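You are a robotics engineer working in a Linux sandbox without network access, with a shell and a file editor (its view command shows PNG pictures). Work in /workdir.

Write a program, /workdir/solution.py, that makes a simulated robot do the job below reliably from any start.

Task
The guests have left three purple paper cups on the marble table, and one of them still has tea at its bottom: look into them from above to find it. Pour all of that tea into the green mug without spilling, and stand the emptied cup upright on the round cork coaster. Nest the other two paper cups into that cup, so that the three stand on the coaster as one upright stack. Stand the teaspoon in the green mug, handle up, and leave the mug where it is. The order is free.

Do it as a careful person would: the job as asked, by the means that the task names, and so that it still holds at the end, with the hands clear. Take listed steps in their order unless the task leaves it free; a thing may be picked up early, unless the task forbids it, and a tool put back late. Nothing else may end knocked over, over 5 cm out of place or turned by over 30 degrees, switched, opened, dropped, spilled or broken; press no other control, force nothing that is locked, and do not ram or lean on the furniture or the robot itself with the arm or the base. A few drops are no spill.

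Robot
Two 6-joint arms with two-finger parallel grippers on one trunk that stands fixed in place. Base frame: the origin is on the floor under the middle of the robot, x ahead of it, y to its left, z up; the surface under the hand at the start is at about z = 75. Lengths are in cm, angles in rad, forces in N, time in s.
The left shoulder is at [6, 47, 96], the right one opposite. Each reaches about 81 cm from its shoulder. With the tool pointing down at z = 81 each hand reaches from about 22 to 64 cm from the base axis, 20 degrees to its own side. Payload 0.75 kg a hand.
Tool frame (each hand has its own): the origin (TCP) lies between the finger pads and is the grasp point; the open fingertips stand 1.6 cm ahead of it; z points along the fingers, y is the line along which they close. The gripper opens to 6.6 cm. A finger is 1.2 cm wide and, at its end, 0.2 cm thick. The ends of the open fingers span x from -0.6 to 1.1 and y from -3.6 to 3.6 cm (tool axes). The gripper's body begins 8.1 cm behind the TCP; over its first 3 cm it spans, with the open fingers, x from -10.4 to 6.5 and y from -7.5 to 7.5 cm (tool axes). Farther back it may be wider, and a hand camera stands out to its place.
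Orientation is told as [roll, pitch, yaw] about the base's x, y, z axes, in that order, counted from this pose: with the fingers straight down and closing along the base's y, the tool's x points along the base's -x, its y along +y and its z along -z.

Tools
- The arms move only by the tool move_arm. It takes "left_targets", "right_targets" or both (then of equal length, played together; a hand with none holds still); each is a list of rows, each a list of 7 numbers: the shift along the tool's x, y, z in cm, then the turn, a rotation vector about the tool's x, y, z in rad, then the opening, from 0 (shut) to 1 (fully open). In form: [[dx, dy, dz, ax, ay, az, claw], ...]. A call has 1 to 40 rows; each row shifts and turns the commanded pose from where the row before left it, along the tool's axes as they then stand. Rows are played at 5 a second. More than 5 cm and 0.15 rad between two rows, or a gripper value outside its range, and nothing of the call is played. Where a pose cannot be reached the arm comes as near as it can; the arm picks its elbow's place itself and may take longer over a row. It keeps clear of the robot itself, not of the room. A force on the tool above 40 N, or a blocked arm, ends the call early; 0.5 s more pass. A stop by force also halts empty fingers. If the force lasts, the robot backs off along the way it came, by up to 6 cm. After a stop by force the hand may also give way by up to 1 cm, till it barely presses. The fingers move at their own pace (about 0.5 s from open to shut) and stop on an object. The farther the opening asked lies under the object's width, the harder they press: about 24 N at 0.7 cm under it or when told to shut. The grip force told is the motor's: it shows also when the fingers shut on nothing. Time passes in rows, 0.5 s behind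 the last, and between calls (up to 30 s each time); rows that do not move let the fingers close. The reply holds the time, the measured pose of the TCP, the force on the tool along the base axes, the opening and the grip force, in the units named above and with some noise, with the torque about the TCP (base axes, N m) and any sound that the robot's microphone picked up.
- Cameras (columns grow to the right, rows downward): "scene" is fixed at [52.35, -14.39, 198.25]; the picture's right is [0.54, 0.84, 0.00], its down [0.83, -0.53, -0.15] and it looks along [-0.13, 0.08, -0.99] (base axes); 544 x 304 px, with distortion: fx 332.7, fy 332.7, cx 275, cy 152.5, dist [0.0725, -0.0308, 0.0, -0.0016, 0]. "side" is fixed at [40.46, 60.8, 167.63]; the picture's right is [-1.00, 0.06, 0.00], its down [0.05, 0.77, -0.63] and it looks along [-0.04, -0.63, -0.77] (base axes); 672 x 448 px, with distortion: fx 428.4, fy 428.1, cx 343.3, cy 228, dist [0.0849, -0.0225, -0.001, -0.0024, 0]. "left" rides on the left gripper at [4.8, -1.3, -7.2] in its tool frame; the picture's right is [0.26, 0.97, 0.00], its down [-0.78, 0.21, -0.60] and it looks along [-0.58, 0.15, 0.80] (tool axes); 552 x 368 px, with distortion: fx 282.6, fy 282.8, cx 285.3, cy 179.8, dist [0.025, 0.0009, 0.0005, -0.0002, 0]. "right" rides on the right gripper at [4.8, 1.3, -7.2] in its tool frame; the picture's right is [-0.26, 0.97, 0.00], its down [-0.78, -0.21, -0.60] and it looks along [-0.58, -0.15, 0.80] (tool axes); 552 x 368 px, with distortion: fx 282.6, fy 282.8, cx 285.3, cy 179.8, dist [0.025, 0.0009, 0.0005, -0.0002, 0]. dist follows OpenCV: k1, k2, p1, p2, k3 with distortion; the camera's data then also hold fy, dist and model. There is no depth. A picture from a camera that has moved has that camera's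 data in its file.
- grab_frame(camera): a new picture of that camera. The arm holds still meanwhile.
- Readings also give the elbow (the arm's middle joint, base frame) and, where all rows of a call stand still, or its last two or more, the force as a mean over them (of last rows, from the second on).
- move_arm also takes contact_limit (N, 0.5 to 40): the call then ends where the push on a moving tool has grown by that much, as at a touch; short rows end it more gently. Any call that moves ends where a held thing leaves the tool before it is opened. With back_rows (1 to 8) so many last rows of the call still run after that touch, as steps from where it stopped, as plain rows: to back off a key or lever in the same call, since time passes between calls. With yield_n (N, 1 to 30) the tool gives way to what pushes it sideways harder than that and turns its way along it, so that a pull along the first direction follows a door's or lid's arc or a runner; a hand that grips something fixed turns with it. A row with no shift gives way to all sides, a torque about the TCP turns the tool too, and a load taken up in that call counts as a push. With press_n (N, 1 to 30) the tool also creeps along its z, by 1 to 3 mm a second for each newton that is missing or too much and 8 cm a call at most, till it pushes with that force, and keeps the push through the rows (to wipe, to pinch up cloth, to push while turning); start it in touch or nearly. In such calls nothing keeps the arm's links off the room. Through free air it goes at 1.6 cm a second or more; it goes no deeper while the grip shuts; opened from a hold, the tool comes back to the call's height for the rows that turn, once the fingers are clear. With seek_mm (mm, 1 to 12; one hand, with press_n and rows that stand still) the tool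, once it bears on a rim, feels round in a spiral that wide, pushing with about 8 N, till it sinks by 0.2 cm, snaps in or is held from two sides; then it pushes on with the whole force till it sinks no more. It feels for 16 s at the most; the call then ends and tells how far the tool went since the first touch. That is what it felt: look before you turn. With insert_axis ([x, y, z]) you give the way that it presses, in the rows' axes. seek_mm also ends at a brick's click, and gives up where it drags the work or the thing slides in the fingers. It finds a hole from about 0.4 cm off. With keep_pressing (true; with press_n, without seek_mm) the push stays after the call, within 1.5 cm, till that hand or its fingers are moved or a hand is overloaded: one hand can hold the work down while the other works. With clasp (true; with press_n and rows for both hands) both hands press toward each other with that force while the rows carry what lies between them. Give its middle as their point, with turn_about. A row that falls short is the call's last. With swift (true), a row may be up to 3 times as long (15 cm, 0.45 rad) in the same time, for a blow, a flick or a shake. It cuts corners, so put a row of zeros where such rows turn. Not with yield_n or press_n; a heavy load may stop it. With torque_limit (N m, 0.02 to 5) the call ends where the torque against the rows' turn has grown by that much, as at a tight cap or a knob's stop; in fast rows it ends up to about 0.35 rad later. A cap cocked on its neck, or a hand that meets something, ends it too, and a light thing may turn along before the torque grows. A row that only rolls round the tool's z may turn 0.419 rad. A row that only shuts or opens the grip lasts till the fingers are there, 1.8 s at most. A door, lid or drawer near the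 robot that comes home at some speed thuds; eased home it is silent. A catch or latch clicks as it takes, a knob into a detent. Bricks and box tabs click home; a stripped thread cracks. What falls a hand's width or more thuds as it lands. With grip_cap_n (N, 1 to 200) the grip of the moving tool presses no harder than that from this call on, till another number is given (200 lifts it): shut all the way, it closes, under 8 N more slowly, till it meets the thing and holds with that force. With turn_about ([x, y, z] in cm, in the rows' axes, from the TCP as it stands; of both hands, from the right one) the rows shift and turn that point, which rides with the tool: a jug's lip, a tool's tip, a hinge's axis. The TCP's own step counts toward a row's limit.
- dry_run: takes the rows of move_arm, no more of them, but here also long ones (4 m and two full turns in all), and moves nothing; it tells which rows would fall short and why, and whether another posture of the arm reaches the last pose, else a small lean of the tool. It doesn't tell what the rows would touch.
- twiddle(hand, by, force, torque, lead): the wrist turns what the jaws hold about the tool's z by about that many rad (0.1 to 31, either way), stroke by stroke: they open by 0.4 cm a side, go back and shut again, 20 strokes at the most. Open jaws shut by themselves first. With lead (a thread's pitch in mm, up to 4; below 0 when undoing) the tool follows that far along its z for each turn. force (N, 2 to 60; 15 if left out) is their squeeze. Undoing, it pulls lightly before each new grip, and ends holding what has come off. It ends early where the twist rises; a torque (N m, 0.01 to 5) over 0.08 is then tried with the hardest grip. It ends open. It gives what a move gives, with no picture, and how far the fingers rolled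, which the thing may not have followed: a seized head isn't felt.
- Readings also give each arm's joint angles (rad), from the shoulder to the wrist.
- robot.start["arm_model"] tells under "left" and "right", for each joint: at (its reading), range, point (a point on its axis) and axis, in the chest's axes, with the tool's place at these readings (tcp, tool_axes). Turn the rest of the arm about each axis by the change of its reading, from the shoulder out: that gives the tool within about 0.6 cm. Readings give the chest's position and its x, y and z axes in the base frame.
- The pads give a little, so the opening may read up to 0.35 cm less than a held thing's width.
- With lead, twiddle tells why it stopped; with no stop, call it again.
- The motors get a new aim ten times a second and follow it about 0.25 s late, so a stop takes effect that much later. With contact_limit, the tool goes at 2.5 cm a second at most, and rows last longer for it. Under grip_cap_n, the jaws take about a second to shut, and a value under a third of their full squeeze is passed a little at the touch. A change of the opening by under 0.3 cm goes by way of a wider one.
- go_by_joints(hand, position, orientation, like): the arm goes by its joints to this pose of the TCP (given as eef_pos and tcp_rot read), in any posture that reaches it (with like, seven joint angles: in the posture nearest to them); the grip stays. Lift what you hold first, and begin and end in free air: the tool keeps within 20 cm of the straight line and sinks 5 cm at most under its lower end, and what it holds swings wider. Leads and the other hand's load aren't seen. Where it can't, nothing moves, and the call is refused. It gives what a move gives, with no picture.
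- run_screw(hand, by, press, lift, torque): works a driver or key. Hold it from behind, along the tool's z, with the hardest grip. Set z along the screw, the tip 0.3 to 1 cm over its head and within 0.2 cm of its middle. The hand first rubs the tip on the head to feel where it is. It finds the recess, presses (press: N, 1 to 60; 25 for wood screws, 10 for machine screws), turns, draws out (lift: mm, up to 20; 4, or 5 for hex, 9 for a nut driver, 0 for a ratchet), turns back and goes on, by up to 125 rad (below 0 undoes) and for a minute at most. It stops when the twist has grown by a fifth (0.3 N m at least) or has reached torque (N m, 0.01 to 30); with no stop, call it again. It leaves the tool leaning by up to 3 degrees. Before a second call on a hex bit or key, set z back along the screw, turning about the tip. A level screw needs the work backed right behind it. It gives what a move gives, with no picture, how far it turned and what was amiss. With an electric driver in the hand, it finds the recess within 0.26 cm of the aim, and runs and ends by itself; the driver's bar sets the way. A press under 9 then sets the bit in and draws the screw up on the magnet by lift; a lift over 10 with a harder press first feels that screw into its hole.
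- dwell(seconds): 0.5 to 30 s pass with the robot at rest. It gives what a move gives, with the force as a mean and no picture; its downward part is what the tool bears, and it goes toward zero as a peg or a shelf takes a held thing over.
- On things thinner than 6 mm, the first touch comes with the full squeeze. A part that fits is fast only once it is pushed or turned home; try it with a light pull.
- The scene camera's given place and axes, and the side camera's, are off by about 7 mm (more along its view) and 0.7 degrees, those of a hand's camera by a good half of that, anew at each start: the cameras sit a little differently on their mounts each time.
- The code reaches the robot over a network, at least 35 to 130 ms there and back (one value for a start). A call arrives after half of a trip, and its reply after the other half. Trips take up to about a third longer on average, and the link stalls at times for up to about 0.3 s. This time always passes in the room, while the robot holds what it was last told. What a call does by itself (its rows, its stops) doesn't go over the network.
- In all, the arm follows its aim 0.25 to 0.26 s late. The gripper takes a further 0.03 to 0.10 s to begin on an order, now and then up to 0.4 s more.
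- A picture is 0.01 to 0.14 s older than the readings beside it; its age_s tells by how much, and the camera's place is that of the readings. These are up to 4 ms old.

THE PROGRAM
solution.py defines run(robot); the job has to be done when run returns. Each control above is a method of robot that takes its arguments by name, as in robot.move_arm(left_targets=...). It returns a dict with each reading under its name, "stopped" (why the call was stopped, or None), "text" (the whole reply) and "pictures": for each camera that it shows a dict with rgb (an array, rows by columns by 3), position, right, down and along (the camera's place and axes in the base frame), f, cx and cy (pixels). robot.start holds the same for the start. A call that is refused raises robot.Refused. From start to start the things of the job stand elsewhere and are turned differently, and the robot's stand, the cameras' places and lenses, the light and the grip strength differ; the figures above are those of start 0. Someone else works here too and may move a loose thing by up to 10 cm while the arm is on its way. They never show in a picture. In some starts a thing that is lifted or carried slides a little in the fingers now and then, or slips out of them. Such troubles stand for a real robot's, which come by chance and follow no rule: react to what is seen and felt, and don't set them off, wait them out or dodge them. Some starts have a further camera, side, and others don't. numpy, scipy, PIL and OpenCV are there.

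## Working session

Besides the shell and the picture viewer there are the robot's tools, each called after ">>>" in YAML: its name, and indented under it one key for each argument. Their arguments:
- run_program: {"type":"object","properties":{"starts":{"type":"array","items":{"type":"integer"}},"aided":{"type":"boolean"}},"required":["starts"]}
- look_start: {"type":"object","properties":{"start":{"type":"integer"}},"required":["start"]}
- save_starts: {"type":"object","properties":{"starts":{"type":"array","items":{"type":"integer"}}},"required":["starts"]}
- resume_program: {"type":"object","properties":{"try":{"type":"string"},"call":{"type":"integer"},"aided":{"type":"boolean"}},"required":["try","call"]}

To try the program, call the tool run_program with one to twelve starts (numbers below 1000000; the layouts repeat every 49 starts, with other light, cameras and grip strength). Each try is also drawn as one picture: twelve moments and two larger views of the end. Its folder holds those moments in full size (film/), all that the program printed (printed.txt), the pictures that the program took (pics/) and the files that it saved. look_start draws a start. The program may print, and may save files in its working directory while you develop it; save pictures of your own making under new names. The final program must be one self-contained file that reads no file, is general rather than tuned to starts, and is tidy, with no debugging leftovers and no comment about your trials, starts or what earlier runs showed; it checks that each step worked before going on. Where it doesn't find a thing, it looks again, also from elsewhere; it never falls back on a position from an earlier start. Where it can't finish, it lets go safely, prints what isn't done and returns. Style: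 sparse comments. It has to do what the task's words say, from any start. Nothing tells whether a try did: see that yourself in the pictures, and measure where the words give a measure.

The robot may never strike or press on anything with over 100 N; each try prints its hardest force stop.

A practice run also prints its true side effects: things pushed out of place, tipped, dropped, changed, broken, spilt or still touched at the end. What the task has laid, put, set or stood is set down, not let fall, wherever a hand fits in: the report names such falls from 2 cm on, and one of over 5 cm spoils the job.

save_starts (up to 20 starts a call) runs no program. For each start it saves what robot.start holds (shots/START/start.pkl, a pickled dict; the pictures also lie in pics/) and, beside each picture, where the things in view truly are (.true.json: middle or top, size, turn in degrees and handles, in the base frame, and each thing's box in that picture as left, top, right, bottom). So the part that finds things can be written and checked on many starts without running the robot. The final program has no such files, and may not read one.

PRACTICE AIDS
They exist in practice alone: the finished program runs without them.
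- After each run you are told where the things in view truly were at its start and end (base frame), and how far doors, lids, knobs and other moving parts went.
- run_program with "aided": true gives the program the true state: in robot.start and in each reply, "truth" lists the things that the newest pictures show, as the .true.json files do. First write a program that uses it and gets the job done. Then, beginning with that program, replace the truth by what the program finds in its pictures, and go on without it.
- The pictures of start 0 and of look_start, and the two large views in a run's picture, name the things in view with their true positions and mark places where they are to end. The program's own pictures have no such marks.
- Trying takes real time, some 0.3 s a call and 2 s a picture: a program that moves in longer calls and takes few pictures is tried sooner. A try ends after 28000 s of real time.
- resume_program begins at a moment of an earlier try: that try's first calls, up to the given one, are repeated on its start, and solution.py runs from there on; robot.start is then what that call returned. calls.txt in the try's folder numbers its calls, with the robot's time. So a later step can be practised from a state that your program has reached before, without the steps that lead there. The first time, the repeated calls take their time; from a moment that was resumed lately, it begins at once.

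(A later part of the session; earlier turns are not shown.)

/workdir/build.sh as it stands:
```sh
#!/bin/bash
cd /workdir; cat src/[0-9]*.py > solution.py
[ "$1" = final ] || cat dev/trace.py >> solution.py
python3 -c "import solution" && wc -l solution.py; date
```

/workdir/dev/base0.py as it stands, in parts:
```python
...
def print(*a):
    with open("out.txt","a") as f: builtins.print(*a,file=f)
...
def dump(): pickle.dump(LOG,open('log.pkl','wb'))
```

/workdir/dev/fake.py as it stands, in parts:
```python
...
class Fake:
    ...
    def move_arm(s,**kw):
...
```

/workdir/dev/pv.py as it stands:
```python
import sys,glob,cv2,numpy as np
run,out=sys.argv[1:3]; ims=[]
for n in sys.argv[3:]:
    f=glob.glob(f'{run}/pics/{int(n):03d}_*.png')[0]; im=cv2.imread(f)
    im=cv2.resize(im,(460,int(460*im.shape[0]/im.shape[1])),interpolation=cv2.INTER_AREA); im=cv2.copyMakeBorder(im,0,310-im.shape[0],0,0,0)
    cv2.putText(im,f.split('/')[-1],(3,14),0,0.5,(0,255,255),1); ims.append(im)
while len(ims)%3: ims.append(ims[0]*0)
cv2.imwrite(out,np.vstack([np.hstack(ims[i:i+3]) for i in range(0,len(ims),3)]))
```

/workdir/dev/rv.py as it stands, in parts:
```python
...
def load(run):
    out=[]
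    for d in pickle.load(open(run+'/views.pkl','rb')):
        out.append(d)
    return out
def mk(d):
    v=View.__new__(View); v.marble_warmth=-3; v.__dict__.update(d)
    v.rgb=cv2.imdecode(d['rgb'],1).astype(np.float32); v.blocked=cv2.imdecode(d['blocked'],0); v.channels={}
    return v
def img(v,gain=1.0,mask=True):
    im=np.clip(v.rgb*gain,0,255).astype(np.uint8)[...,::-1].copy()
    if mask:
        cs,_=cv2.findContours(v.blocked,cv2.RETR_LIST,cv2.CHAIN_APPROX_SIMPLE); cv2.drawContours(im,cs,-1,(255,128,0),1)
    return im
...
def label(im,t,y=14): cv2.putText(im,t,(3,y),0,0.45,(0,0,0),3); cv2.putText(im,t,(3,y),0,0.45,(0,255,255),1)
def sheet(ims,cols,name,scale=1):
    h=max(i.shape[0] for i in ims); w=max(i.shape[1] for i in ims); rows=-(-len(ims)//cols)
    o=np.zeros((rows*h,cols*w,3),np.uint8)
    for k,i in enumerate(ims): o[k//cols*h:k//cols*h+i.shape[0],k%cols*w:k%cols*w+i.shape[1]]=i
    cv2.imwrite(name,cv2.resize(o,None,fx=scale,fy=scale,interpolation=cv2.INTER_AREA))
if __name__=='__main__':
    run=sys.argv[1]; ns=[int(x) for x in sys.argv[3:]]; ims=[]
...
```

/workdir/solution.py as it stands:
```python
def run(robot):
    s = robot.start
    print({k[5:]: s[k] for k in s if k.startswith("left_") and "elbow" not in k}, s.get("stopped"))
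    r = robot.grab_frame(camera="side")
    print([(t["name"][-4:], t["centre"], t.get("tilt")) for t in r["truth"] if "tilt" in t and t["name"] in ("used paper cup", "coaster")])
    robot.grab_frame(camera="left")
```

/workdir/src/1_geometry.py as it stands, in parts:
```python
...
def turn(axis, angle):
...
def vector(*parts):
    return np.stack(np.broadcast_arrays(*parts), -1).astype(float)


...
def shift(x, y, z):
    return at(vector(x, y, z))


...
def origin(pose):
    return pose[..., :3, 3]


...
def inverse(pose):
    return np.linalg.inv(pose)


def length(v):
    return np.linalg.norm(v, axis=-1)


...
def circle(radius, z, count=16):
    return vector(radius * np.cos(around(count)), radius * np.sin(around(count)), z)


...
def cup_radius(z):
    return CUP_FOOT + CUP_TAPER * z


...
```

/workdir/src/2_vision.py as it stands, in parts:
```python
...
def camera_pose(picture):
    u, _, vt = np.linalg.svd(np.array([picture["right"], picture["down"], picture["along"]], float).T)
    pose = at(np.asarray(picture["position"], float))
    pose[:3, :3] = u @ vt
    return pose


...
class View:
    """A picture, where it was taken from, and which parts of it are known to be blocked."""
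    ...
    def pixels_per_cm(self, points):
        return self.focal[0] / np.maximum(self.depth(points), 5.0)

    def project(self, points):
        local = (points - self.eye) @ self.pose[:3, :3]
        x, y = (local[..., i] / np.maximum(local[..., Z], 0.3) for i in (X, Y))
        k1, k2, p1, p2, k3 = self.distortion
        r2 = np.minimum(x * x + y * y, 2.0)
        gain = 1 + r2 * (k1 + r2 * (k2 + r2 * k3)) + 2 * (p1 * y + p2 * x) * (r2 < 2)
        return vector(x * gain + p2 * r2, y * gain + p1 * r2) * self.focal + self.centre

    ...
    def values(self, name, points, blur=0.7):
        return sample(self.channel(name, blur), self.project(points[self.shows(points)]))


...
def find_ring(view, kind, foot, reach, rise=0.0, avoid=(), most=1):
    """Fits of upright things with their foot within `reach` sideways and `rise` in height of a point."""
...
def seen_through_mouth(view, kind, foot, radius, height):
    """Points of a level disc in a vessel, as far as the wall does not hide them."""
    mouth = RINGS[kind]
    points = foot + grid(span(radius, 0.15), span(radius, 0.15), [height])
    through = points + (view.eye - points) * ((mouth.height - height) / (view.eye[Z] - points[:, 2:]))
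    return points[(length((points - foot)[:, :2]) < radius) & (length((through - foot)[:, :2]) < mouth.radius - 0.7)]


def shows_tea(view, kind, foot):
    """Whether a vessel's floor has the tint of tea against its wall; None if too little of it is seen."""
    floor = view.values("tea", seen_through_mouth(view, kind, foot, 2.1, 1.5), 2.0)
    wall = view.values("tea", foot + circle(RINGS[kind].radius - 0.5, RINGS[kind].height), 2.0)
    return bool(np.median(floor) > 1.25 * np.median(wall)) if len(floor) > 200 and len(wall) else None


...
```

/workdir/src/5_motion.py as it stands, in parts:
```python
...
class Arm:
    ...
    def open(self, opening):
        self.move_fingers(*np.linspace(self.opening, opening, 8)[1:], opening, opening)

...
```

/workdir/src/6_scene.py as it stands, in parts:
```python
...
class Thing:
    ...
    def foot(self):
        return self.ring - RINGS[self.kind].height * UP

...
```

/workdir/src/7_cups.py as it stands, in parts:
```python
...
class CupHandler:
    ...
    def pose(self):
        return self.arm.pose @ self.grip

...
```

```bash
cd /workdir && cat dev/t_kick.py | head -40; cat dev/t_drops2.py | head -30; ls -la dev/t_kick.py dev/t_drops*.py dev/peek*.py; cat dev/peek2.py | head -30; grep -l "force on the tool" runs/*/printed.txt
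```

```text
import pickle,glob,sys,numpy as np
F=lambda v,n=1:'['+' '.join('%.*f'%(n,x) for x in np.ravel(v))+']'
for run in sorted(sum([glob.glob('runs/%s*'%x) for x in sys.argv[1:]],[])):
    try: L=pickle.load(open(run+'/log.pkl','rb'))
    except Exception: continue
    prev=None; out=[]
    for i,(name,kw,r) in enumerate(L):
        if name!='move_arm': continue
        c=sorted([np.r_[t['centre'],t['tilt'],t['yaw']] for t in r.get('truth',[]) if t['name']=='used paper cup' and 'tilt' in t],key=lambda c:c[2])
        if not c: continue
        up=c[-1]; col=[x for x in c[:-1] if np.hypot(*(x-up)[:2])<1.8]
        if not col: prev=None; continue
        lo=col[-1]; h=up[2]-lo[2]
        if prev is None or prev[3]!=len(col):
            if h>15: prev=[h,lo,0,len(col),0]; out.append('')
            continue
        if h>15: prev[1]=lo; continue
        d=lo-prev[1]; d[4]=(d[4]+180)%360-180
        held=min(r['left_opening'],r['right_opening'])<0.6
        if prev[4]: continue
        if held: prev[2]=max(prev[2],d[3]); out[-1]='n%d h%.1f moved %.1f maxtilt %d yaw %d'%(len(col),h,np.hypot(*d[:2]),prev[2],d[4])
        elif not prev[4]: prev[4]=1; out[-1]+=' / let go: h%.1f moved %.1f yaw %d'%(h,np.hypot(*d[:2]),d[4])
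    print(run[5:],' | '.join(out))
import sys; sys.path.insert(0,'dev')
from rv import *
ims=[]
for run in ['016_start113','015_start62']:
    V=load('runs/'+run); i0=max(i for i,d in enumerate(V) if 'pour' in d['why']); i1=max(i for i,d in enumerate(V) if 'check_pour' in d['why'])
    L=pickle.load(open('runs/'+run+'/log.pkl','rb'))
    S=[d for d in V[i0:i1+1] if d['camera'] in SIDE and ('see_cup' in d['why'] or 'set_down' in d['why'] or 'pick' in d['why'])]
    print(run,[(d['n'],max(x[2].get('time',0) for x in L[:d['n']+1])) for d in S])
    for d in S[:10]:
        im=cv2.resize(img(mk(d),1.2,False),(400,267)); label(im,'%s %d t%.0f'%(run,d['n'],max(x[2].get('time',0) for x in L[:d['n']+1]))); ims.append(im)
sheet(ims,4,'v/a.png')
-rw-r--r-- 1 agent agent  365 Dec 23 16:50 dev/peek.py
-rw-r--r-- 1 agent agent  632 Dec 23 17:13 dev/peek2.py
-rw-r--r-- 1 agent agent  800 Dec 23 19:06 dev/t_drops.py
-rw-r--r-- 1 agent agent  711 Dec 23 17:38 dev/t_drops2.py
-rw-r--r-- 1 agent agent 1261 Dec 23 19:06 dev/t_kick.py
import numpy as np
from scipy.spatial.transform import Rotation as Ro
def run(robot):
    s=robot.start
    def show(s,tag):
        c=[t for t in s.get('truth',[]) if t['name']=='used paper cup' and t['centre'][0]<45]
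        print(tag,[(t['centre'],t['tilt'],t['yaw']) for t in c],s['left_eef_pos'][2],s['left_ft_force'],s['stopped'])
    R=Ro.from_euler('xyz',s['left_tcp_rot']).as_matrix()@np.diag([-1,1,-1])
    def go(d,n=2):
        v=R.T@np.array(d)/n
        return robot.move_arm(left_targets=[[*v,0,0,0,0]]*n)
    for i in range(14):
        show(go([0,0,-0.4]),i)
    for i in range(5):
        show(go([0,0,1.0]),'up')
runs/008_start3/printed.txt
runs/009_start2/printed.txt
runs/009_start7/printed.txt
runs/015_start62/printed.txt
runs/026_start165/printed.txt
runs/044_start154/printed.txt
runs/046_start32/printed.txt
runs/049_start32/printed.txt
runs/050_start32/printed.txt
runs/062_start5119/printed.txt
runs/064_start5119/printed.txt
```

```bash
cd /workdir && ls runs/063_start5119/pics runs/064_start5119/pics; python3 - <<'E'
import cv2,glob,numpy as np
a=cv2.imread(sorted(glob.glob('runs/063_start5119/pics/*left.png'))[-1]); b=cv2.imread(sorted(glob.glob('runs/064_start5119/pics/*left.png'))[-1])
c=cv2.imread('runs/062_start5119/pics/114_left.png')[40:170,230:360]; d=cv2.imread('runs/062_start5119/pics/158_left.png')[80:210,270:400]
c,d=[cv2.resize(x,(368,368),interpolation=cv2.INTER_CUBIC) for x in (c,d)]
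cv2.imwrite('v/k5119.png',np.vstack([np.hstack([a,c]),np.hstack([b,d])]))
E
```

```text
runs/063_start5119/pics:
151_side.json
151_side.png
152_left.json
152_left.png

runs/064_start5119/pics:
153_side.json
153_side.png
154_left.json
154_left.png
```

View /workdir/v/k5119.png

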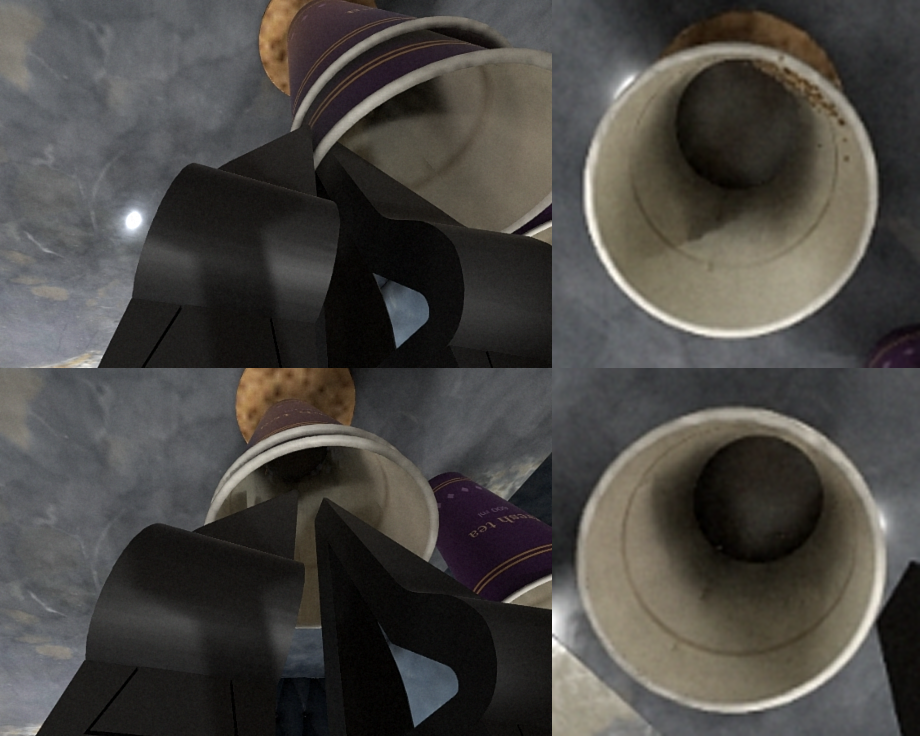

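```bash
cd /workdir && grep -B4 -A3 "force on the tool" runs/044_start154/out.txt | cut -c1-190 | head -14; cat > dev/peek3.py <<'E'
import numpy as np
from scipy.spatial.transform import Rotation as Ro
def run(robot):
    s=robot.start
    def show(s,tag):
        c=[t for t in s.get('truth',[]) if t['name']=='used paper cup' and t['centre'][1]<50 and 'tilt' in t]
        print(tag,[(t['centre'],t['tilt']) for t in c],s['left_eef_pos'][2],s['left_ft_force'][2],s['left_opening'],bool(s['stopped']))
    R=Ro.from_euler('xyz',s['left_tcp_rot']).as_matrix()@np.diag([-1,1,-1])
    def go(d,n=2):
        v=R.T@np.array(d)/n
        return robot.move_arm(left_targets=[[*v,0,0,0,0]]*n)
    for d in MOVES: show(go(d),d)
    show(robot.move_arm(left_targets=[[0]*6+[o/6.6] for o in [*np.linspace(0.08,3.2,8)[1:],3.2,3.2]]),'open')
E
(cat dev/peek3.py; echo 'MOVES=[[0,0,-0.25]]*4') > solution.py
```

```text
193   365     handle ('[35.6 -54.4]', -48) -> ('[35.8 -54.8]', -48) 9.67 ('true', '[35.3 -54.6 75.7]', -48.0, 0, [75.0, 76.4])
195   368     settle right [-0.22 0.09 -0.09] -> [-0.01 -0.11 -0.06] 1 q [-0.2 0.2 2.4 -0.2 0.4 0.8] F [-9 1 3]
196   368     handle ('[35.8 -54.8]', -48) -> ('[35.8 -54.8]', -48) 8.39 ('true', '[35.3 -54.6 75.7]', -48.0, 0, [75.0, 76.4])
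202   375     feel_down want 76.65 at 76.89 aimed 76.90 F [-7 -6 14]
203   376     !! move_arm stopped in row 6 (right hand): the force on the tool passed its limit at 40 N (the readings are from after the stop); the commanded pose is now the measured one ['s
203   376     SETBACK pick the right arm stopped early: stopped in row 6 (right hand): the force on the tool passed its limit at 40 N (the readings are from after the stop); the commanded po
203   376   > take_stock
206   384    settle right [-0.35 -0.24 -0.39] -> [-0.35 -0.24 -0.39] 0 q [-0.2 0.1 2.4 -0.1 0.6 0.7] F [-1 0 -12]
208   389   > stand_in_mug
```

>>> resume_program:
  try: "062_start5119"
  call: 121
  aided: true

```text
start 5119: the program ran to its end; ended at 238 s after 5 calls; force stops 0; side effects: cup near is still touched; picture: runs/065_start5119/film.png
truly, at the start (base frame, cm): used paper cup middle [34.6, 20.4, 82.7], turned -44.0 degrees; mug middle [34.6, 5.3, 79.7], turned 43.0 degrees; coaster top [32.6, 39.3, 75.6], turned -84.0 degrees; used paper cup middle [48.9, 35.6, 82.7], turned -103.0 degrees; used paper cup middle [38.7, 56.2, 82.7], turned 43.0 degrees; cup far top [48.9, 35.6, 75.9], turned -103.0 degrees; teaspoon middle [47.8, -34.4, 75.7], turned -87.0 degrees; mug green top [33.3, 4.1, 75.7], turned 43.0 degrees; coaster middle [32.6, 39.3, 75.3], turned -84.0 degrees
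truly, at the end (base frame, cm): used paper cup middle [32.2, 38.7, 83.4], turned 4.0 degrees; mug middle [34.6, 5.3, 79.7], turned 43.0 degrees; coaster top [32.7, 39.3, 75.6], turned -84.0 degrees; used paper cup middle [32.2, 38.6, 85.1], turned -99.0 degrees; cup near top [32.2, 39.4, 76.6], turned 4.0 degrees; used paper cup middle [38.7, 56.2, 82.7], turned 43.0 degrees; cup far top [32.2, 39.2, 78.3], turned -99.0 degrees; teaspoon middle [47.8, -34.4, 75.7], turned -87.0 degrees; mug green top [33.3, 4.1, 75.7], turned 43.0 degrees; coaster middle [32.7, 39.3, 75.3], turned -84.0 degrees
[0, 0, -0.25] [([32.3, 39.4, 83.3], 0), ([32.3, 39.3, 86.0], 1)] 92.91 7.0 0.08 False
[0, 0, -0.25] [([32.3, 39.4, 83.4], 1), ([32.3, 39.3, 85.9], 1)] 92.71 7.3 0.08 False
[0, 0, -0.25] [([32.3, 39.3, 83.3], 1), ([32.4, 39.3, 85.7], 1)] 92.49 8.4 0.08 False
[0, 0, -0.25] [([32.3, 39.4, 83.2], 0), ([32.3, 39.3, 85.5], 1)] 92.31 7.9 0.08 False
open [([32.2, 38.7, 83.4], 5), ([32.2, 38.6, 85.1], 5)] 92.28 3.9 3.2 False
```

```bash
cd /workdir && (cat dev/peek3.py; echo 'MOVES=[[0,0,0]]') > solution.py
```

```text
(no output)
```

>>> resume_program:
  try: "062_start5119"
  call: 121
  aided: true

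```text
start 5119: the program ran to its end; ended at 235 s after 2 calls; force stops 0; side effects: none; picture: runs/066_start5119/film.png
truly, at the start (base frame, cm): used paper cup middle [34.6, 20.4, 82.7], turned -44.0 degrees; mug middle [34.6, 5.3, 79.7], turned 43.0 degrees; coaster top [32.6, 39.3, 75.6], turned -84.0 degrees; used paper cup middle [48.9, 35.6, 82.7], turned -103.0 degrees; used paper cup middle [38.7, 56.2, 82.7], turned 43.0 degrees; cup far top [48.9, 35.6, 75.9], turned -103.0 degrees; teaspoon middle [47.8, -34.4, 75.7], turned -87.0 degrees; mug green top [33.3, 4.1, 75.7], turned 43.0 degrees; coaster middle [32.6, 39.3, 75.3], turned -84.0 degrees
truly, at the end (base frame, cm): used paper cup middle [31.6, 39.4, 83.3], turned 3.0 degrees; mug middle [34.6, 5.3, 79.7], turned 43.0 degrees; coaster top [32.7, 39.3, 75.6], turned -84.0 degrees; used paper cup middle [31.5, 39.9, 87.0], turned -100.0 degrees; cup near top [31.6, 39.4, 76.5], turned 3.0 degrees; used paper cup middle [38.7, 56.2, 82.7], turned 43.0 degrees; cup far top [31.6, 39.7, 80.1], turned -100.0 degrees; teaspoon middle [47.8, -34.4, 75.7], turned -87.0 degrees; mug green top [33.3, 4.1, 75.7], turned 43.0 degrees; coaster middle [32.7, 39.3, 75.3], turned -84.0 degrees
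[0, 0, 0] [([32.3, 39.4, 83.3], 0), ([32.3, 39.3, 86.3], 1)] 93.14 7.8 0.08 False
open [([31.6, 39.4, 83.3], 0), ([31.5, 39.9, 87.0], 2)] 93.12 0.9 3.2 False
```

```bash
cd /workdir && cat > solution.py <<'E'
def run(robot):
    r = robot.grab_frame(camera="side")
    print([(t["centre"], t.get("tilt"), t["yaw"]) for t in r["truth"] if "tilt" in t and t["name"] in ("used paper cup",)])
E
python3 - <<'E'
import json,numpy as np,cv2,sys
sys.path.insert(0,'old'); import run062 as S
c=json.load(open('runs/062_start5119/pics/114_left.json')); c['rgb']=cv2.imread('runs/062_start5119/pics/114_left.png')[...,::-1]
v=S.View('left',c); f=S.find_ring(v,'cup',np.array([32.4,39.3,75.6]),5,3)[0]; P=f.pose
a=np.radians(np.arange(0,360,0.4)); z=np.arange(15.4,0,-0.05)
pts=S.vector(S.cup_radius(z)[:,None]*np.cos(a),S.cup_radius(z)[:,None]*np.sin(a),z[:,None]+0*a)
px=v.project(pts@P[:3,:3].T+P[:3,3]).astype(np.float32)
im=cv2.remap(c['rgb'][...,::-1].copy(),px[...,0],px[...,1],cv2.INTER_CUBIC)
for d in range(0,360,30): cv2.putText(im,str(d),(int(d/0.4),300),0,0.4,(0,255,255),1)
cv2.imwrite('v/u5119.png',im)
E
```

```text
(no output)
```

>>> resume_program:
  try: "062_start5119"
  call: 118
  aided: true

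```text
start 5119: the program ran to its end; ended at 225 s after 1 calls; force stops 0; side effects: cup far is still touched; picture: runs/067_start5119/film.png
truly, at the start (base frame, cm): used paper cup middle [34.6, 20.4, 82.7], turned -44.0 degrees; mug middle [34.6, 5.3, 79.7], turned 43.0 degrees; coaster top [32.6, 39.3, 75.6], turned -84.0 degrees; used paper cup middle [48.9, 35.6, 82.7], turned -103.0 degrees; used paper cup middle [38.7, 56.2, 82.7], turned 43.0 degrees; cup far top [48.9, 35.6, 75.9], turned -103.0 degrees; teaspoon middle [47.8, -34.4, 75.7], turned -87.0 degrees; mug green top [33.3, 4.1, 75.7], turned 43.0 degrees; coaster middle [32.6, 39.3, 75.3], turned -84.0 degrees
truly, at the end (base frame, cm): used paper cup middle [32.4, 39.3, 83.3], turned 0.0 degrees; mug middle [34.6, 5.3, 79.7], turned 43.0 degrees; coaster top [32.7, 39.3, 75.6], turned -84.0 degrees; used paper cup middle [32.3, 40.1, 93.5], turned -102.0 degrees; cup near top [32.4, 39.3, 76.5], turned 0.0 degrees; used paper cup middle [38.7, 56.2, 82.7], turned 43.0 degrees; cup far top [32.3, 40.1, 86.6], turned -102.0 degrees; teaspoon middle [47.8, -34.4, 75.7], turned -87.0 degrees; mug green top [33.3, 4.1, 75.7], turned 43.0 degrees; coaster middle [32.7, 39.3, 75.3], turned -84.0 degrees
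[([32.4, 39.3, 83.3], 0, 0.0), ([32.3, 40.1, 93.5], 1, -102.0), ([38.7, 56.2, 82.7], 0, 43.0)]
```

View /workdir/v/u5119.png

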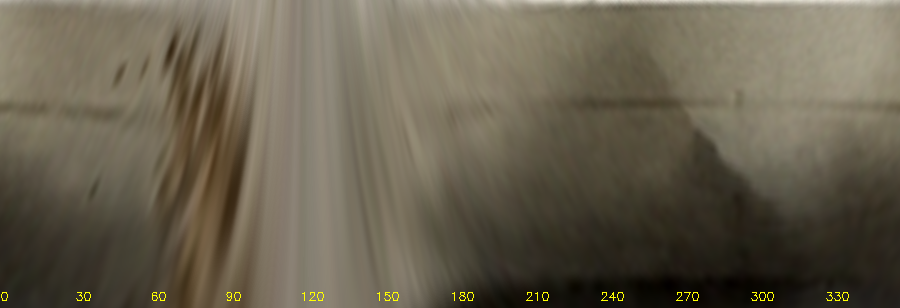

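```bash
cd /workdir && ./build.sh && echo '_NOSIDE=lambda st:False' >> solution.py; python3 dev/pv.py runs/062_start5100 v/p5100.png 4 14 18 22 42 45
```

```text
1897 solution.py
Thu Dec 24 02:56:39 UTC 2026
```

View /workdir/v/p5100.png

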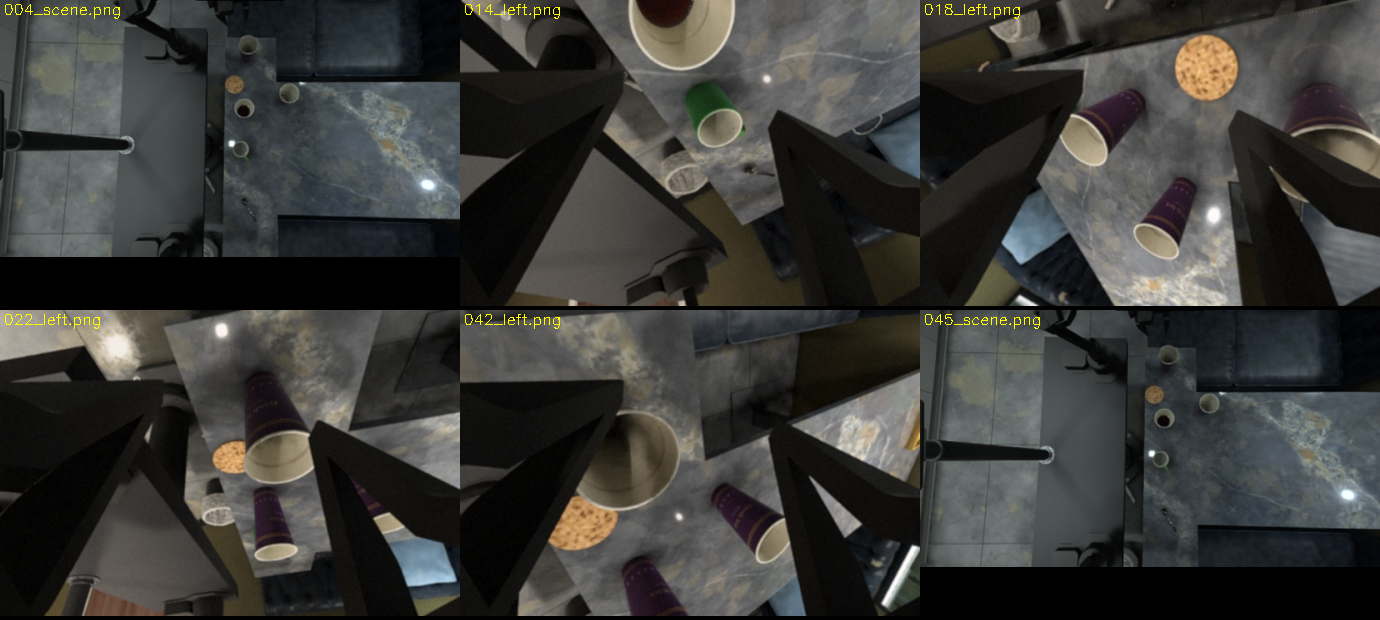

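>>> run_program:
  starts: [5103,5115,5107,5100]
  aided: true

```text
start 5103: the program ran to its end; ended at 494 s after 287 calls; force stops 0; side effects: none; picture: runs/068_start5103/film.png
truly, at the start (base frame, cm): used paper cup middle [40.9, -5.0, 82.7], turned 65.0 degrees; mug middle [29.2, -25.9, 79.7], turned -139.0 degrees; coaster top [30.4, 15.8, 75.6], turned 31.0 degrees; used paper cup middle [54.0, 11.2, 82.7], turned 115.0 degrees; used paper cup middle [49.4, 30.0, 82.7], turned 5.0 degrees; cup far top [54.0, 11.2, 75.9], turned 115.0 degrees; teaspoon middle [35.3, -54.6, 75.7], turned -48.0 degrees; mug green top [30.6, -24.7, 75.7], turned -139.0 degrees; coaster middle [30.4, 15.8, 75.3], turned 31.0 degrees
truly, at the end (base frame, cm): used paper cup middle [30.4, 15.9, 83.3], turned 5.0 degrees; mug middle [29.2, -25.9, 79.7], turned -139.0 degrees; coaster top [30.4, 15.8, 75.6], turned 31.0 degrees; used paper cup middle [30.4, 15.9, 84.9], turned -28.0 degrees; cup near top [30.4, 15.9, 76.5], turned 5.0 degrees; used paper cup middle [30.4, 15.9, 86.4], turned 99.0 degrees; cup right top [30.4, 15.9, 78.1], turned -28.0 degrees; teaspoon middle [29.4, -22.7, 82.2], turned -62.0 degrees; mug green top [30.6, -24.7, 75.7], turned -139.0 degrees
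Setback: the right arm stopped early: stopped in row 17 (right hand): the held thing left the tool; the commanded pose is now the measured one
All done.

start 5115: the program ran to its end; ended at 414 s after 231 calls; force stops 0; side effects: none; picture: runs/068_start5115/film.png
truly, at the start (base frame, cm): used paper cup middle [50.2, 3.1, 82.7], turned -148.0 degrees; mug middle [42.2, -18.0, 79.7], turned 101.0 degrees; coaster top [39.1, 32.5, 75.6], turned -144.0 degrees; used paper cup middle [59.9, 26.3, 82.7], turned -161.0 degrees; used paper cup middle [55.6, 42.2, 82.7], turned -18.0 degrees; cup far top [59.9, 26.3, 75.9], turned -161.0 degrees; teaspoon middle [51.2, -52.7, 75.7], turned -177.0 degrees; mug green top [42.5, -19.8, 75.7], turned 101.0 degrees; coaster middle [39.1, 32.5, 75.3], turned -144.0 degrees
truly, at the end (base frame, cm): used paper cup middle [39.2, 32.5, 83.3], turned -101.0 degrees; mug middle [42.2, -18.0, 79.7], turned 101.0 degrees; coaster top [39.1, 32.5, 75.6], turned -144.0 degrees; used paper cup middle [39.2, 32.5, 84.7], turned -29.0 degrees; cup near top [39.2, 32.5, 76.5], turned -101.0 degrees; used paper cup middle [39.2, 32.5, 86.5], turned -163.0 degrees; cup right top [39.2, 32.5, 77.8], turned -29.0 degrees; teaspoon middle [51.8, -38.4, 75.7], turned -120.0 degrees; mug green top [42.5, -19.8, 75.7], turned 101.0 degrees; coaster middle [39.1, 32.5, 75.3], turned -144.0 degrees
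All done.

start 5107: the program ran to its end; ended at 363 s after 191 calls; force stops 0; side effects: none; picture: runs/068_start5107/film.png
truly, at the start (base frame, cm): used paper cup middle [29.9, 14.0, 82.7], turned 148.0 degrees; mug middle [45.2, -3.4, 79.7], turned -128.0 degrees; coaster top [34.8, 31.7, 75.6], turned 104.0 degrees; used paper cup middle [51.8, 26.8, 82.7], turned 46.0 degrees; used paper cup middle [43.6, 46.6, 82.7], turned 118.0 degrees; teaspoon middle [28.0, -39.1, 75.7], turned -71.0 degrees; mug green top [46.3, -2.0, 75.7], turned -128.0 degrees; coaster middle [34.8, 31.7, 75.3], turned 104.0 degrees
truly, at the end (base frame, cm): used paper cup middle [35.0, 31.7, 83.3], turned -164.0 degrees; mug middle [45.2, -3.4, 79.7], turned -128.0 degrees; coaster top [34.8, 31.7, 75.6], turned 104.0 degrees; used paper cup middle [35.0, 31.7, 84.7], turned 106.0 degrees; cup near top [35.0, 31.7, 76.5], turned -164.0 degrees; used paper cup middle [35.0, 31.7, 86.4], turned 47.0 degrees; cup right top [35.0, 31.7, 77.8], turned 106.0 degrees; teaspoon middle [46.5, 0.2, 82.1], turned -95.0 degrees; mug green top [46.3, -2.0, 75.7], turned -128.0 degrees; coaster middle [34.8, 31.7, 75.3], turned 104.0 degrees
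All done.

start 5100: the program ran to its end; ended at 541 s after 268 calls; force stops 0; side effects: none; picture: runs/068_start5100/film.png
truly, at the start (base frame, cm): used paper cup middle [37.0, 17.7, 82.7], turned 59.0 degrees; mug middle [36.6, -3.2, 79.7], turned -58.0 degrees; coaster top [32.2, 33.4, 75.6], turned -30.0 degrees; used paper cup middle [58.3, 25.0, 82.7], turned 144.0 degrees; used paper cup middle [38.7, 48.6, 82.7], turned -48.0 degrees; cup far top [58.3, 25.0, 75.9], turned 144.0 degrees; teaspoon middle [40.3, -32.6, 75.7], turned 121.0 degrees; mug green top [35.6, -1.7, 75.7], turned -58.0 degrees; coaster middle [32.2, 33.4, 75.3], turned -30.0 degrees
truly, at the end (base frame, cm): used paper cup middle [32.1, 33.3, 83.3], turned 74.0 degrees; mug middle [36.6, -3.2, 79.7], turned -58.0 degrees; coaster top [32.2, 33.4, 75.6], turned -30.0 degrees; used paper cup middle [32.1, 33.3, 85.1], turned -76.0 degrees; cup near top [32.1, 33.3, 76.5], turned 74.0 degrees; used paper cup middle [32.1, 33.3, 86.5], turned 160.0 degrees; cup right top [32.1, 33.3, 78.2], turned -76.0 degrees; teaspoon middle [37.5, -1.2, 82.0], turned -167.0 degrees; mug green top [35.6, -1.7, 75.7], turned -58.0 degrees; coaster middle [32.2, 33.4, 75.3], turned -30.0 degrees
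Setback: not found standing: cup
Setback: not found standing: cup
All done.
```

```bash
cd /workdir && awk '/stand_in_mug/{f=1} f' runs/068_start5115/out.txt | grep -v "settle\|sight\|spoons\|handle" | cut -c1-150 | tail -22 | head -18; echo; awk '/stand_in_mug/{f=1} f' runs/068_start5103/out.txt | grep "grip\|plan\|!!\|feel\|MOVED" | cut -c1-150; cat dev/t_inmug2.py; cat > dev/t_in3.py <<'E'
import sys,os; sys.path.insert(0,'dev')
from rv import *
out=[]
for run in sorted(glob.glob('runs/0[3-9]*')):
    if not os.path.exists(run+'/views.pkl'): continue
    for d in load(run):
        if 'inspect' in d['why'] and ('check_mug' in d['why'] or '<genexpr>' in d['why'] or 'check_pour' in d['why']) and d['camera'] in SIDE:
            v=mk(d); foot=[f for k,f,b in d['things'] if k=='mug']
            sp=[t for t in d['truth'] if t['name']=='teaspoon' and 'tilt' in t]
            if not foot or length((v.eye-foot[0])[:2])>9: continue
            f=find_ring(v,'mug',foot[0],2,1)
            if not f: continue
            v.pose=at(foot[0]-origin(f[0].pose@shift(0,0,9.4))+9.4*UP)@v.pose
            out.append((run[5:],d['n'],bool(sp and sp[0]['centre'][2]>80),dict(d,pose=v.pose,truth=None,arms=None),foot[0]))
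pickle.dump(out,open('/tmp/inmug.pkl','wb')); print(len(out),sum(o[2] for o in out))
E
OMP_NUM_THREADS=1 python3 dev/t_in3.py
```

```text
177   317   > stand_in_mug
177   317    > find
181   321     > find_near 
185   335    > pick  right
186   335     spoon plan None
186   335     spoon plan ('right', 'lean 0.25')
205   362     feel_down want 76.70 at 76.73 aimed 76.73 F [-7 1 2]
206   364     spoon grip 0.64 31.3 believed [51.7 -52.4 75.7] tilt 0 ('true', '[51.2 -52.8 75.7]', -177.0, 1, [75.0, 76.5])
207   366     spoon grip 0.64 32.4 believed [51.4 -52.5 77.7] tilt -1 ('true', '[50.9 -52.8 77.7]', -176.0, 1, [76.9, 78.5])
207   366    > put 
207   366     > bring 
208   366    > put 
208   366     > bring 
210   371      spoon grip 0.64 32.9 believed [52.0 -38.1 80.2] tilt -0 ('true', '[51.8 -38.7 80.3]', -121.0, 1, [79.5, 81.0])
216   377     > release
220   387   > check_mug
223   398    inspect mug tea True spoon None foot [42.5 -19.6 75.0] ('true', '[51.8 -38.4 75.7]', -120.0, 0, [75.0, 76.4])
226   405    inspect mug tea True spoon None foot [42.5 -19.6 75.0] ('true', '[51.8 -38.4 75.7]', -120.0, 0, [75.0, 76.4])

249   430     spoon plan ('right', 'lean 0.10')
264   453     feel_down want 76.65 at 76.92 aimed 76.92 F [-1 2 2]
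265   456     spoon grip 0.63 32.9 believed [35.9 -54.9 76.0] tilt -0 ('true', '[35.2 -54.7 75.7]', -48.0, 1, [75.0, 76.5])
266   458     spoon grip 0.63 32.9 believed [35.8 -54.9 78.7] tilt -0 ('true', '[35.1 -54.7 78.4]', -47.0, 3, [77.3, 79.4])
269   464      spoon grip 0.63 33.1 believed [30.7 -24.5 93.9] tilt 76 ('true', '[30.4 -24.3 94.5]', -64.0, 80, [87.5, 101.5])
279   477      ** MOVED teaspoon [ 30.1 -23.9  83.8] -> [(array([ 29.4, -22.7,  82.2]), 69)] tcp ['[29 45 117]', '[31 -24 86]']
import sys; sys.path.insert(0,'dev')
from rv import *
D=pickle.load(open('v/inmug.pkl','rb')); R=[]
for d in D:
    view=mk(d); fits=find_ring(view,'mug',d['foot'],2.0,0.5); foot=origin(fits[0].pose@shift(0,0,9.4))-[0,0,9.4] if fits else d['foot']
    tea = seen_through_mouth(view, "mug", foot, 2.7, 3.5)
    grey = (view.values("red", tea) < 1.3) & (view.values("light", tea) > 25) & (view.values("glare", tea) < 170)
    c=view.project(foot+[0,0,9.4]); r=int(7*view.pixels_per_cm(foot+[0,0,9.4]))
    im=cv2.resize(cv2.getRectSubPix(img(view,1.2,False),(2*r,2*r),tuple(map(float,c))),(260,260),interpolation=cv2.INTER_CUBIC); label(im,'%s %d %d'%(d['run'],d['n'],grey.sum()))
    R.append((d['has'],grey.sum(),im))
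P=sorted([r for r in R if r[0]],key=lambda r:r[1]); N=sorted([r for r in R if not r[0]],key=lambda r:-r[1])
print([int(r[1]) for r in P]); print([int(r[1]) for r in N])
sheet([r[2] for r in P[:18]+N[:6]],6,'v/a.png')
115 37
```

```bash
cd /workdir && cat > dev/t_in4.py <<'E'
import sys,os,json; sys.path.insert(0,'dev')
from rv import *
from multiprocessing import Pool
def one(run):
    out=[]
    for f in sorted(glob.glob(run+'/pics/*t.json'),key=lambda f:int(f.split('/')[-1].split('_')[0])):
        n=int(f.split('/')[-1].split('_')[0]); c=json.load(open(f)); cam=f.split('_')[-1][:-5]
        if n<60 or not 99<c['position'][2]<113: continue
        P=camera_pose(c)@turn(X,0.24); a=P[:3,2]
        if a[2]>-0.94: continue
        aim=origin(P)+a*(84.4-P[2,3])/a[2]
        c['rgb']=cv2.imread(f[:-4]+'png')[...,::-1]; v=View(cam,c)
        if np.percentile(v.values('green',aim+np.vstack([circle(r,z-9.4,96) for r,z in((4,2),(4,5),(5,8),(6,8))])),98)<15: continue
        fit=find_ring(v,'mug',aim-9.4*UP,3.5,2.4)
        if not fit: continue
        foot=origin(fit[0].pose@shift(0,0,9.4))-9.4*UP
        v.pose=at(foot)@inverse(fit[0].pose)@v.pose
        if not shows_tea(v,'mug',foot): continue
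        out.append((run[5:],n,f,cam,v.pose,foot))
    return out
if __name__=='__main__':
    runs=[r for r in sorted(glob.glob('runs/0[2-9]*')) if 24<=int(r[5:8]) and not 63<=int(r[5:8])<=67]
    R=[x for l in Pool(2).map(one,runs,1) for x in l]; pickle.dump(R,open('/tmp/inmug2.pkl','wb')); print(len(runs),len(R))
E
OMP_NUM_THREADS=1 python3 dev/t_in4.py; cat > dev/t_in5.py <<'E'
import sys,os,json; sys.path.insert(0,'dev')
from rv import *
def views():
    for run,n,f,cam,pose,foot in pickle.load(open('/tmp/inmug2.pkl','rb')):
        c=json.load(open(f)); c['rgb']=cv2.imread(f[:-4]+'png')[...,::-1]; v=View(cam,c); v.pose=pose
        yield run,n,v,foot
def tile(view,foot,t,size=175):
    c=view.project(foot+[0,0,9.4]); r=int(6.5*view.pixels_per_cm(foot+[0,0,9.4]))
    im=cv2.resize(cv2.getRectSubPix(img(view,1.0,False),(2*r,2*r),tuple(map(float,c))),(size,size),interpolation=cv2.INTER_CUBIC); label(im,t); return im
if __name__=='__main__':
    R=[]
    for run,n,view,foot in views():
        tea = seen_through_mouth(view, "mug", foot, 2.7, 3.5)
        grey = (view.values("red", tea) < 1.3) & (view.values("light", tea) > 25) & (view.values("glare", tea) < 170)
        R.append((int(grey.sum()),tile(view,foot,'%s %d %d'%(run.replace('_start',' '),n,grey.sum()))))
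    R.sort(key=lambda r:r[0]); s=np.array([r[0] for r in R]); print(np.histogram(s,[0,1,3,6,12,22,30,40,60,100,1000])[0])
    R=[r for r in R if r[0]>=4][:40]
    sheet([r[1] for r in R],8,'v/in5.png')
E
OMP_NUM_THREADS=1 python3 dev/t_in5.py
```

```text
148 341
[214   2   4   6   1   3  22  42  43   4]
```

View /workdir/v/in5.png

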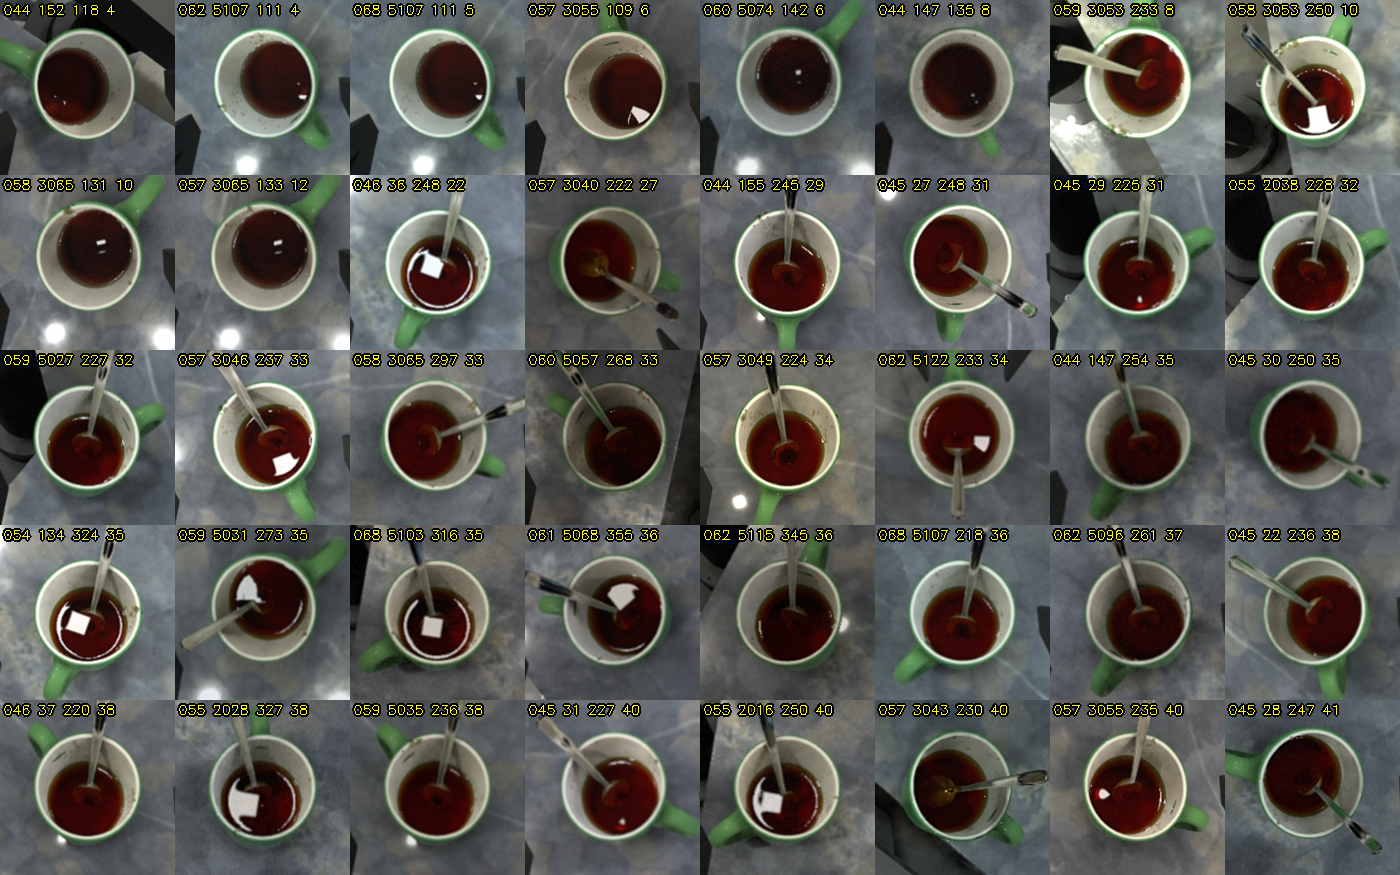

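```bash
cd /workdir && python3 - <<'E'
import sys; sys.path.insert(0,'dev')
from t_in5 import *
ims=[]
for run,n,view,foot in views():
    if run in('068_start5115','062_start5115'):
        tea = seen_through_mouth(view, "mug", foot, 2.7, 3.5)
        grey = (view.values("red", tea) < 1.3) & (view.values("light", tea) > 25) & (view.values("glare", tea) < 170)
        ims.append(tile(view,foot,'%s %d %d max%d'%(run[:3],n,grey.sum(),view.values("glare",tea).max()))); print(view.rgb.max((0,1)),end=' ')
sheet(ims,8,'v/in6.png')
E
```

```text
[230. 221. 212.] [245. 236. 228.] [234. 223. 214.] [224. 208. 196.] [233. 222. 214.] [201. 193. 186.] [233. 227. 216.] [231. 223. 216.] [224. 215. 207.] [253. 245. 235.] [209. 202. 193.] [211. 204. 196.] 
```

View /workdir/v/in6.png

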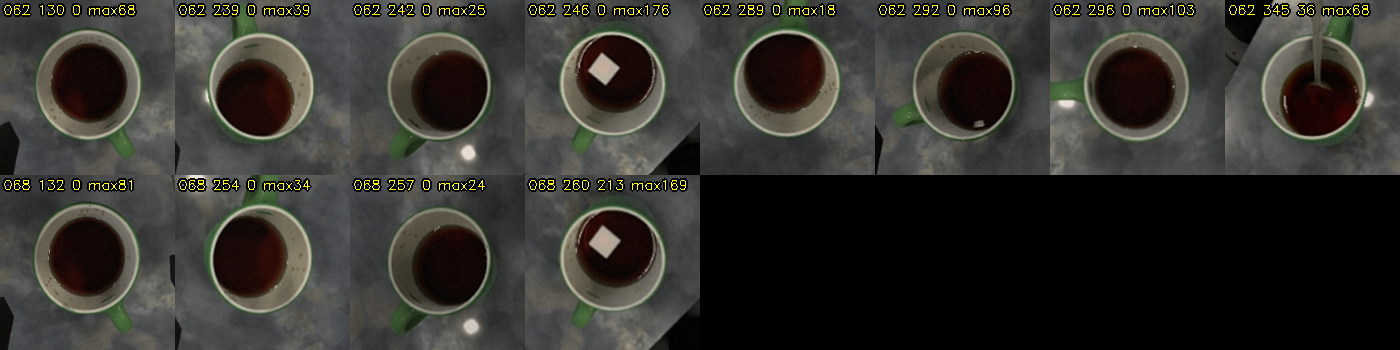

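```bash
cd /workdir && cat > dev/t_in6.py <<'E'
import sys; sys.path.insert(0,'dev')
from t_in5 import *
V=list(views())
def old(view,foot):
    tea = seen_through_mouth(view, "mug", foot, 2.7, 3.5)
    return ((view.values("red", tea) < 1.3) & (view.values("light", tea) > 25) & (view.values("glare", tea) < 170)).sum()
POS={('059_start3053',233),('058_start3053',250),('046_start36',248)}
lab=np.array([(old(v,f)>22 and (r,n)!=('068_start5115',260)) or (r,n) in POS for r,n,v,f in V])
def new(view,foot,k,lo):
    tea = seen_through_mouth(view, "mug", foot, 2.7, 3.5)
    rim=np.median(view.values("glare",foot+circle(3.7,9.4)))
    return int(((view.values("red", tea) < 1.3) & (view.values("light", tea) > lo*rim) & (view.values("glare", tea) < k*rim)).sum())
if __name__=='__main__':
    rims=np.array([np.median(v.values("glare",f+circle(3.7,9.4))) for r,n,v,f in V]); print('rim',np.percentile(rims,[0,5,50,95,100]))
    g=[]
    for (r,n,v,f),l,rim in zip(V,lab,rims):
        x=v.values('light',seen_through_mouth(v,'mug',f,2.7,3.5))
        if not l and (x>0.5*rim).sum()>15: g.append(round(float(v.values('glare',seen_through_mouth(v,'mug',f,2.7,3.5)).max()/rim),2))
    print(sorted(g))
    for k in (0.6,0.7,0.8,0.9):
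        for lo in (0.13,):
            s=np.array([new(v,f,k,lo) for r,n,v,f in V]); print(k,lo,'neg',np.sort(s[~lab])[-8:],'pos',np.sort(s[lab])[:16])
E
OMP_NUM_THREADS=1 python3 dev/t_in6.py
```

```text
rim [131.51100159 160.62054443 202.07983398 245.68167114 254.33007812]
[0.98, 0.99, 1.0, 1.0, 1.0, 1.0, 1.0, 1.0, 1.0, 1.01, 1.01, 1.01, 1.01, 1.01, 1.01, 1.01, 1.01, 1.01, 1.02, 1.02, 1.02, 1.02, 1.02, 1.02, 1.02, 1.02, 1.02, 1.02, 1.02, 1.02, 1.03, 1.03, 1.03, 1.03, 1.03, 1.03, 1.03, 1.04, 1.04, 1.04, 1.04, 1.04, 1.05, 1.05, 1.05, 1.05, 1.05, 1.06, 1.06, 1.06, 1.06, 1.06, 1.07, 1.09, 1.09, 1.12, 1.12, 1.12, 1.13]
0.6 0.13 neg [ 1  2  4  5  6  8 10 12] pos [ 0  0  1  1  3  4  7  8  8 11 12 12 13 14 16 17]
0.7 0.13 neg [ 4  4  5  6  6  8 10 12] pos [17 23 23 27 29 30 31 31 31 32 32 32 33 33 33 33]
0.8 0.13 neg [ 4  5  6  6  8 10 12 32] pos [26 27 29 31 31 32 32 32 33 33 33 34 34 34 34 35]
0.9 0.13 neg [ 6  7  8 10 11 12 15 43] pos [27 29 29 31 32 32 33 33 33 34 34 35 35 35 36 36]
```

```bash
cd /workdir && OMP_NUM_THREADS=1 python3 - <<'E'
import sys; sys.path.insert(0,'dev')
from t_in6 import *
s=np.array([new(v,f,0.8,0.13) for r,n,v,f in V])
N=[i for i in np.argsort(-s) if not lab[i]][:4]; P=[i for i in np.argsort(-s) if lab[i]]
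sheet([tile(V[i][2],V[i][3],'%s %d %d'%(V[i][0].replace('_start',' '),V[i][1],s[i])) for i in N+P[:4]],8,'v/in7.png')
E
```

```text
(no output)
```

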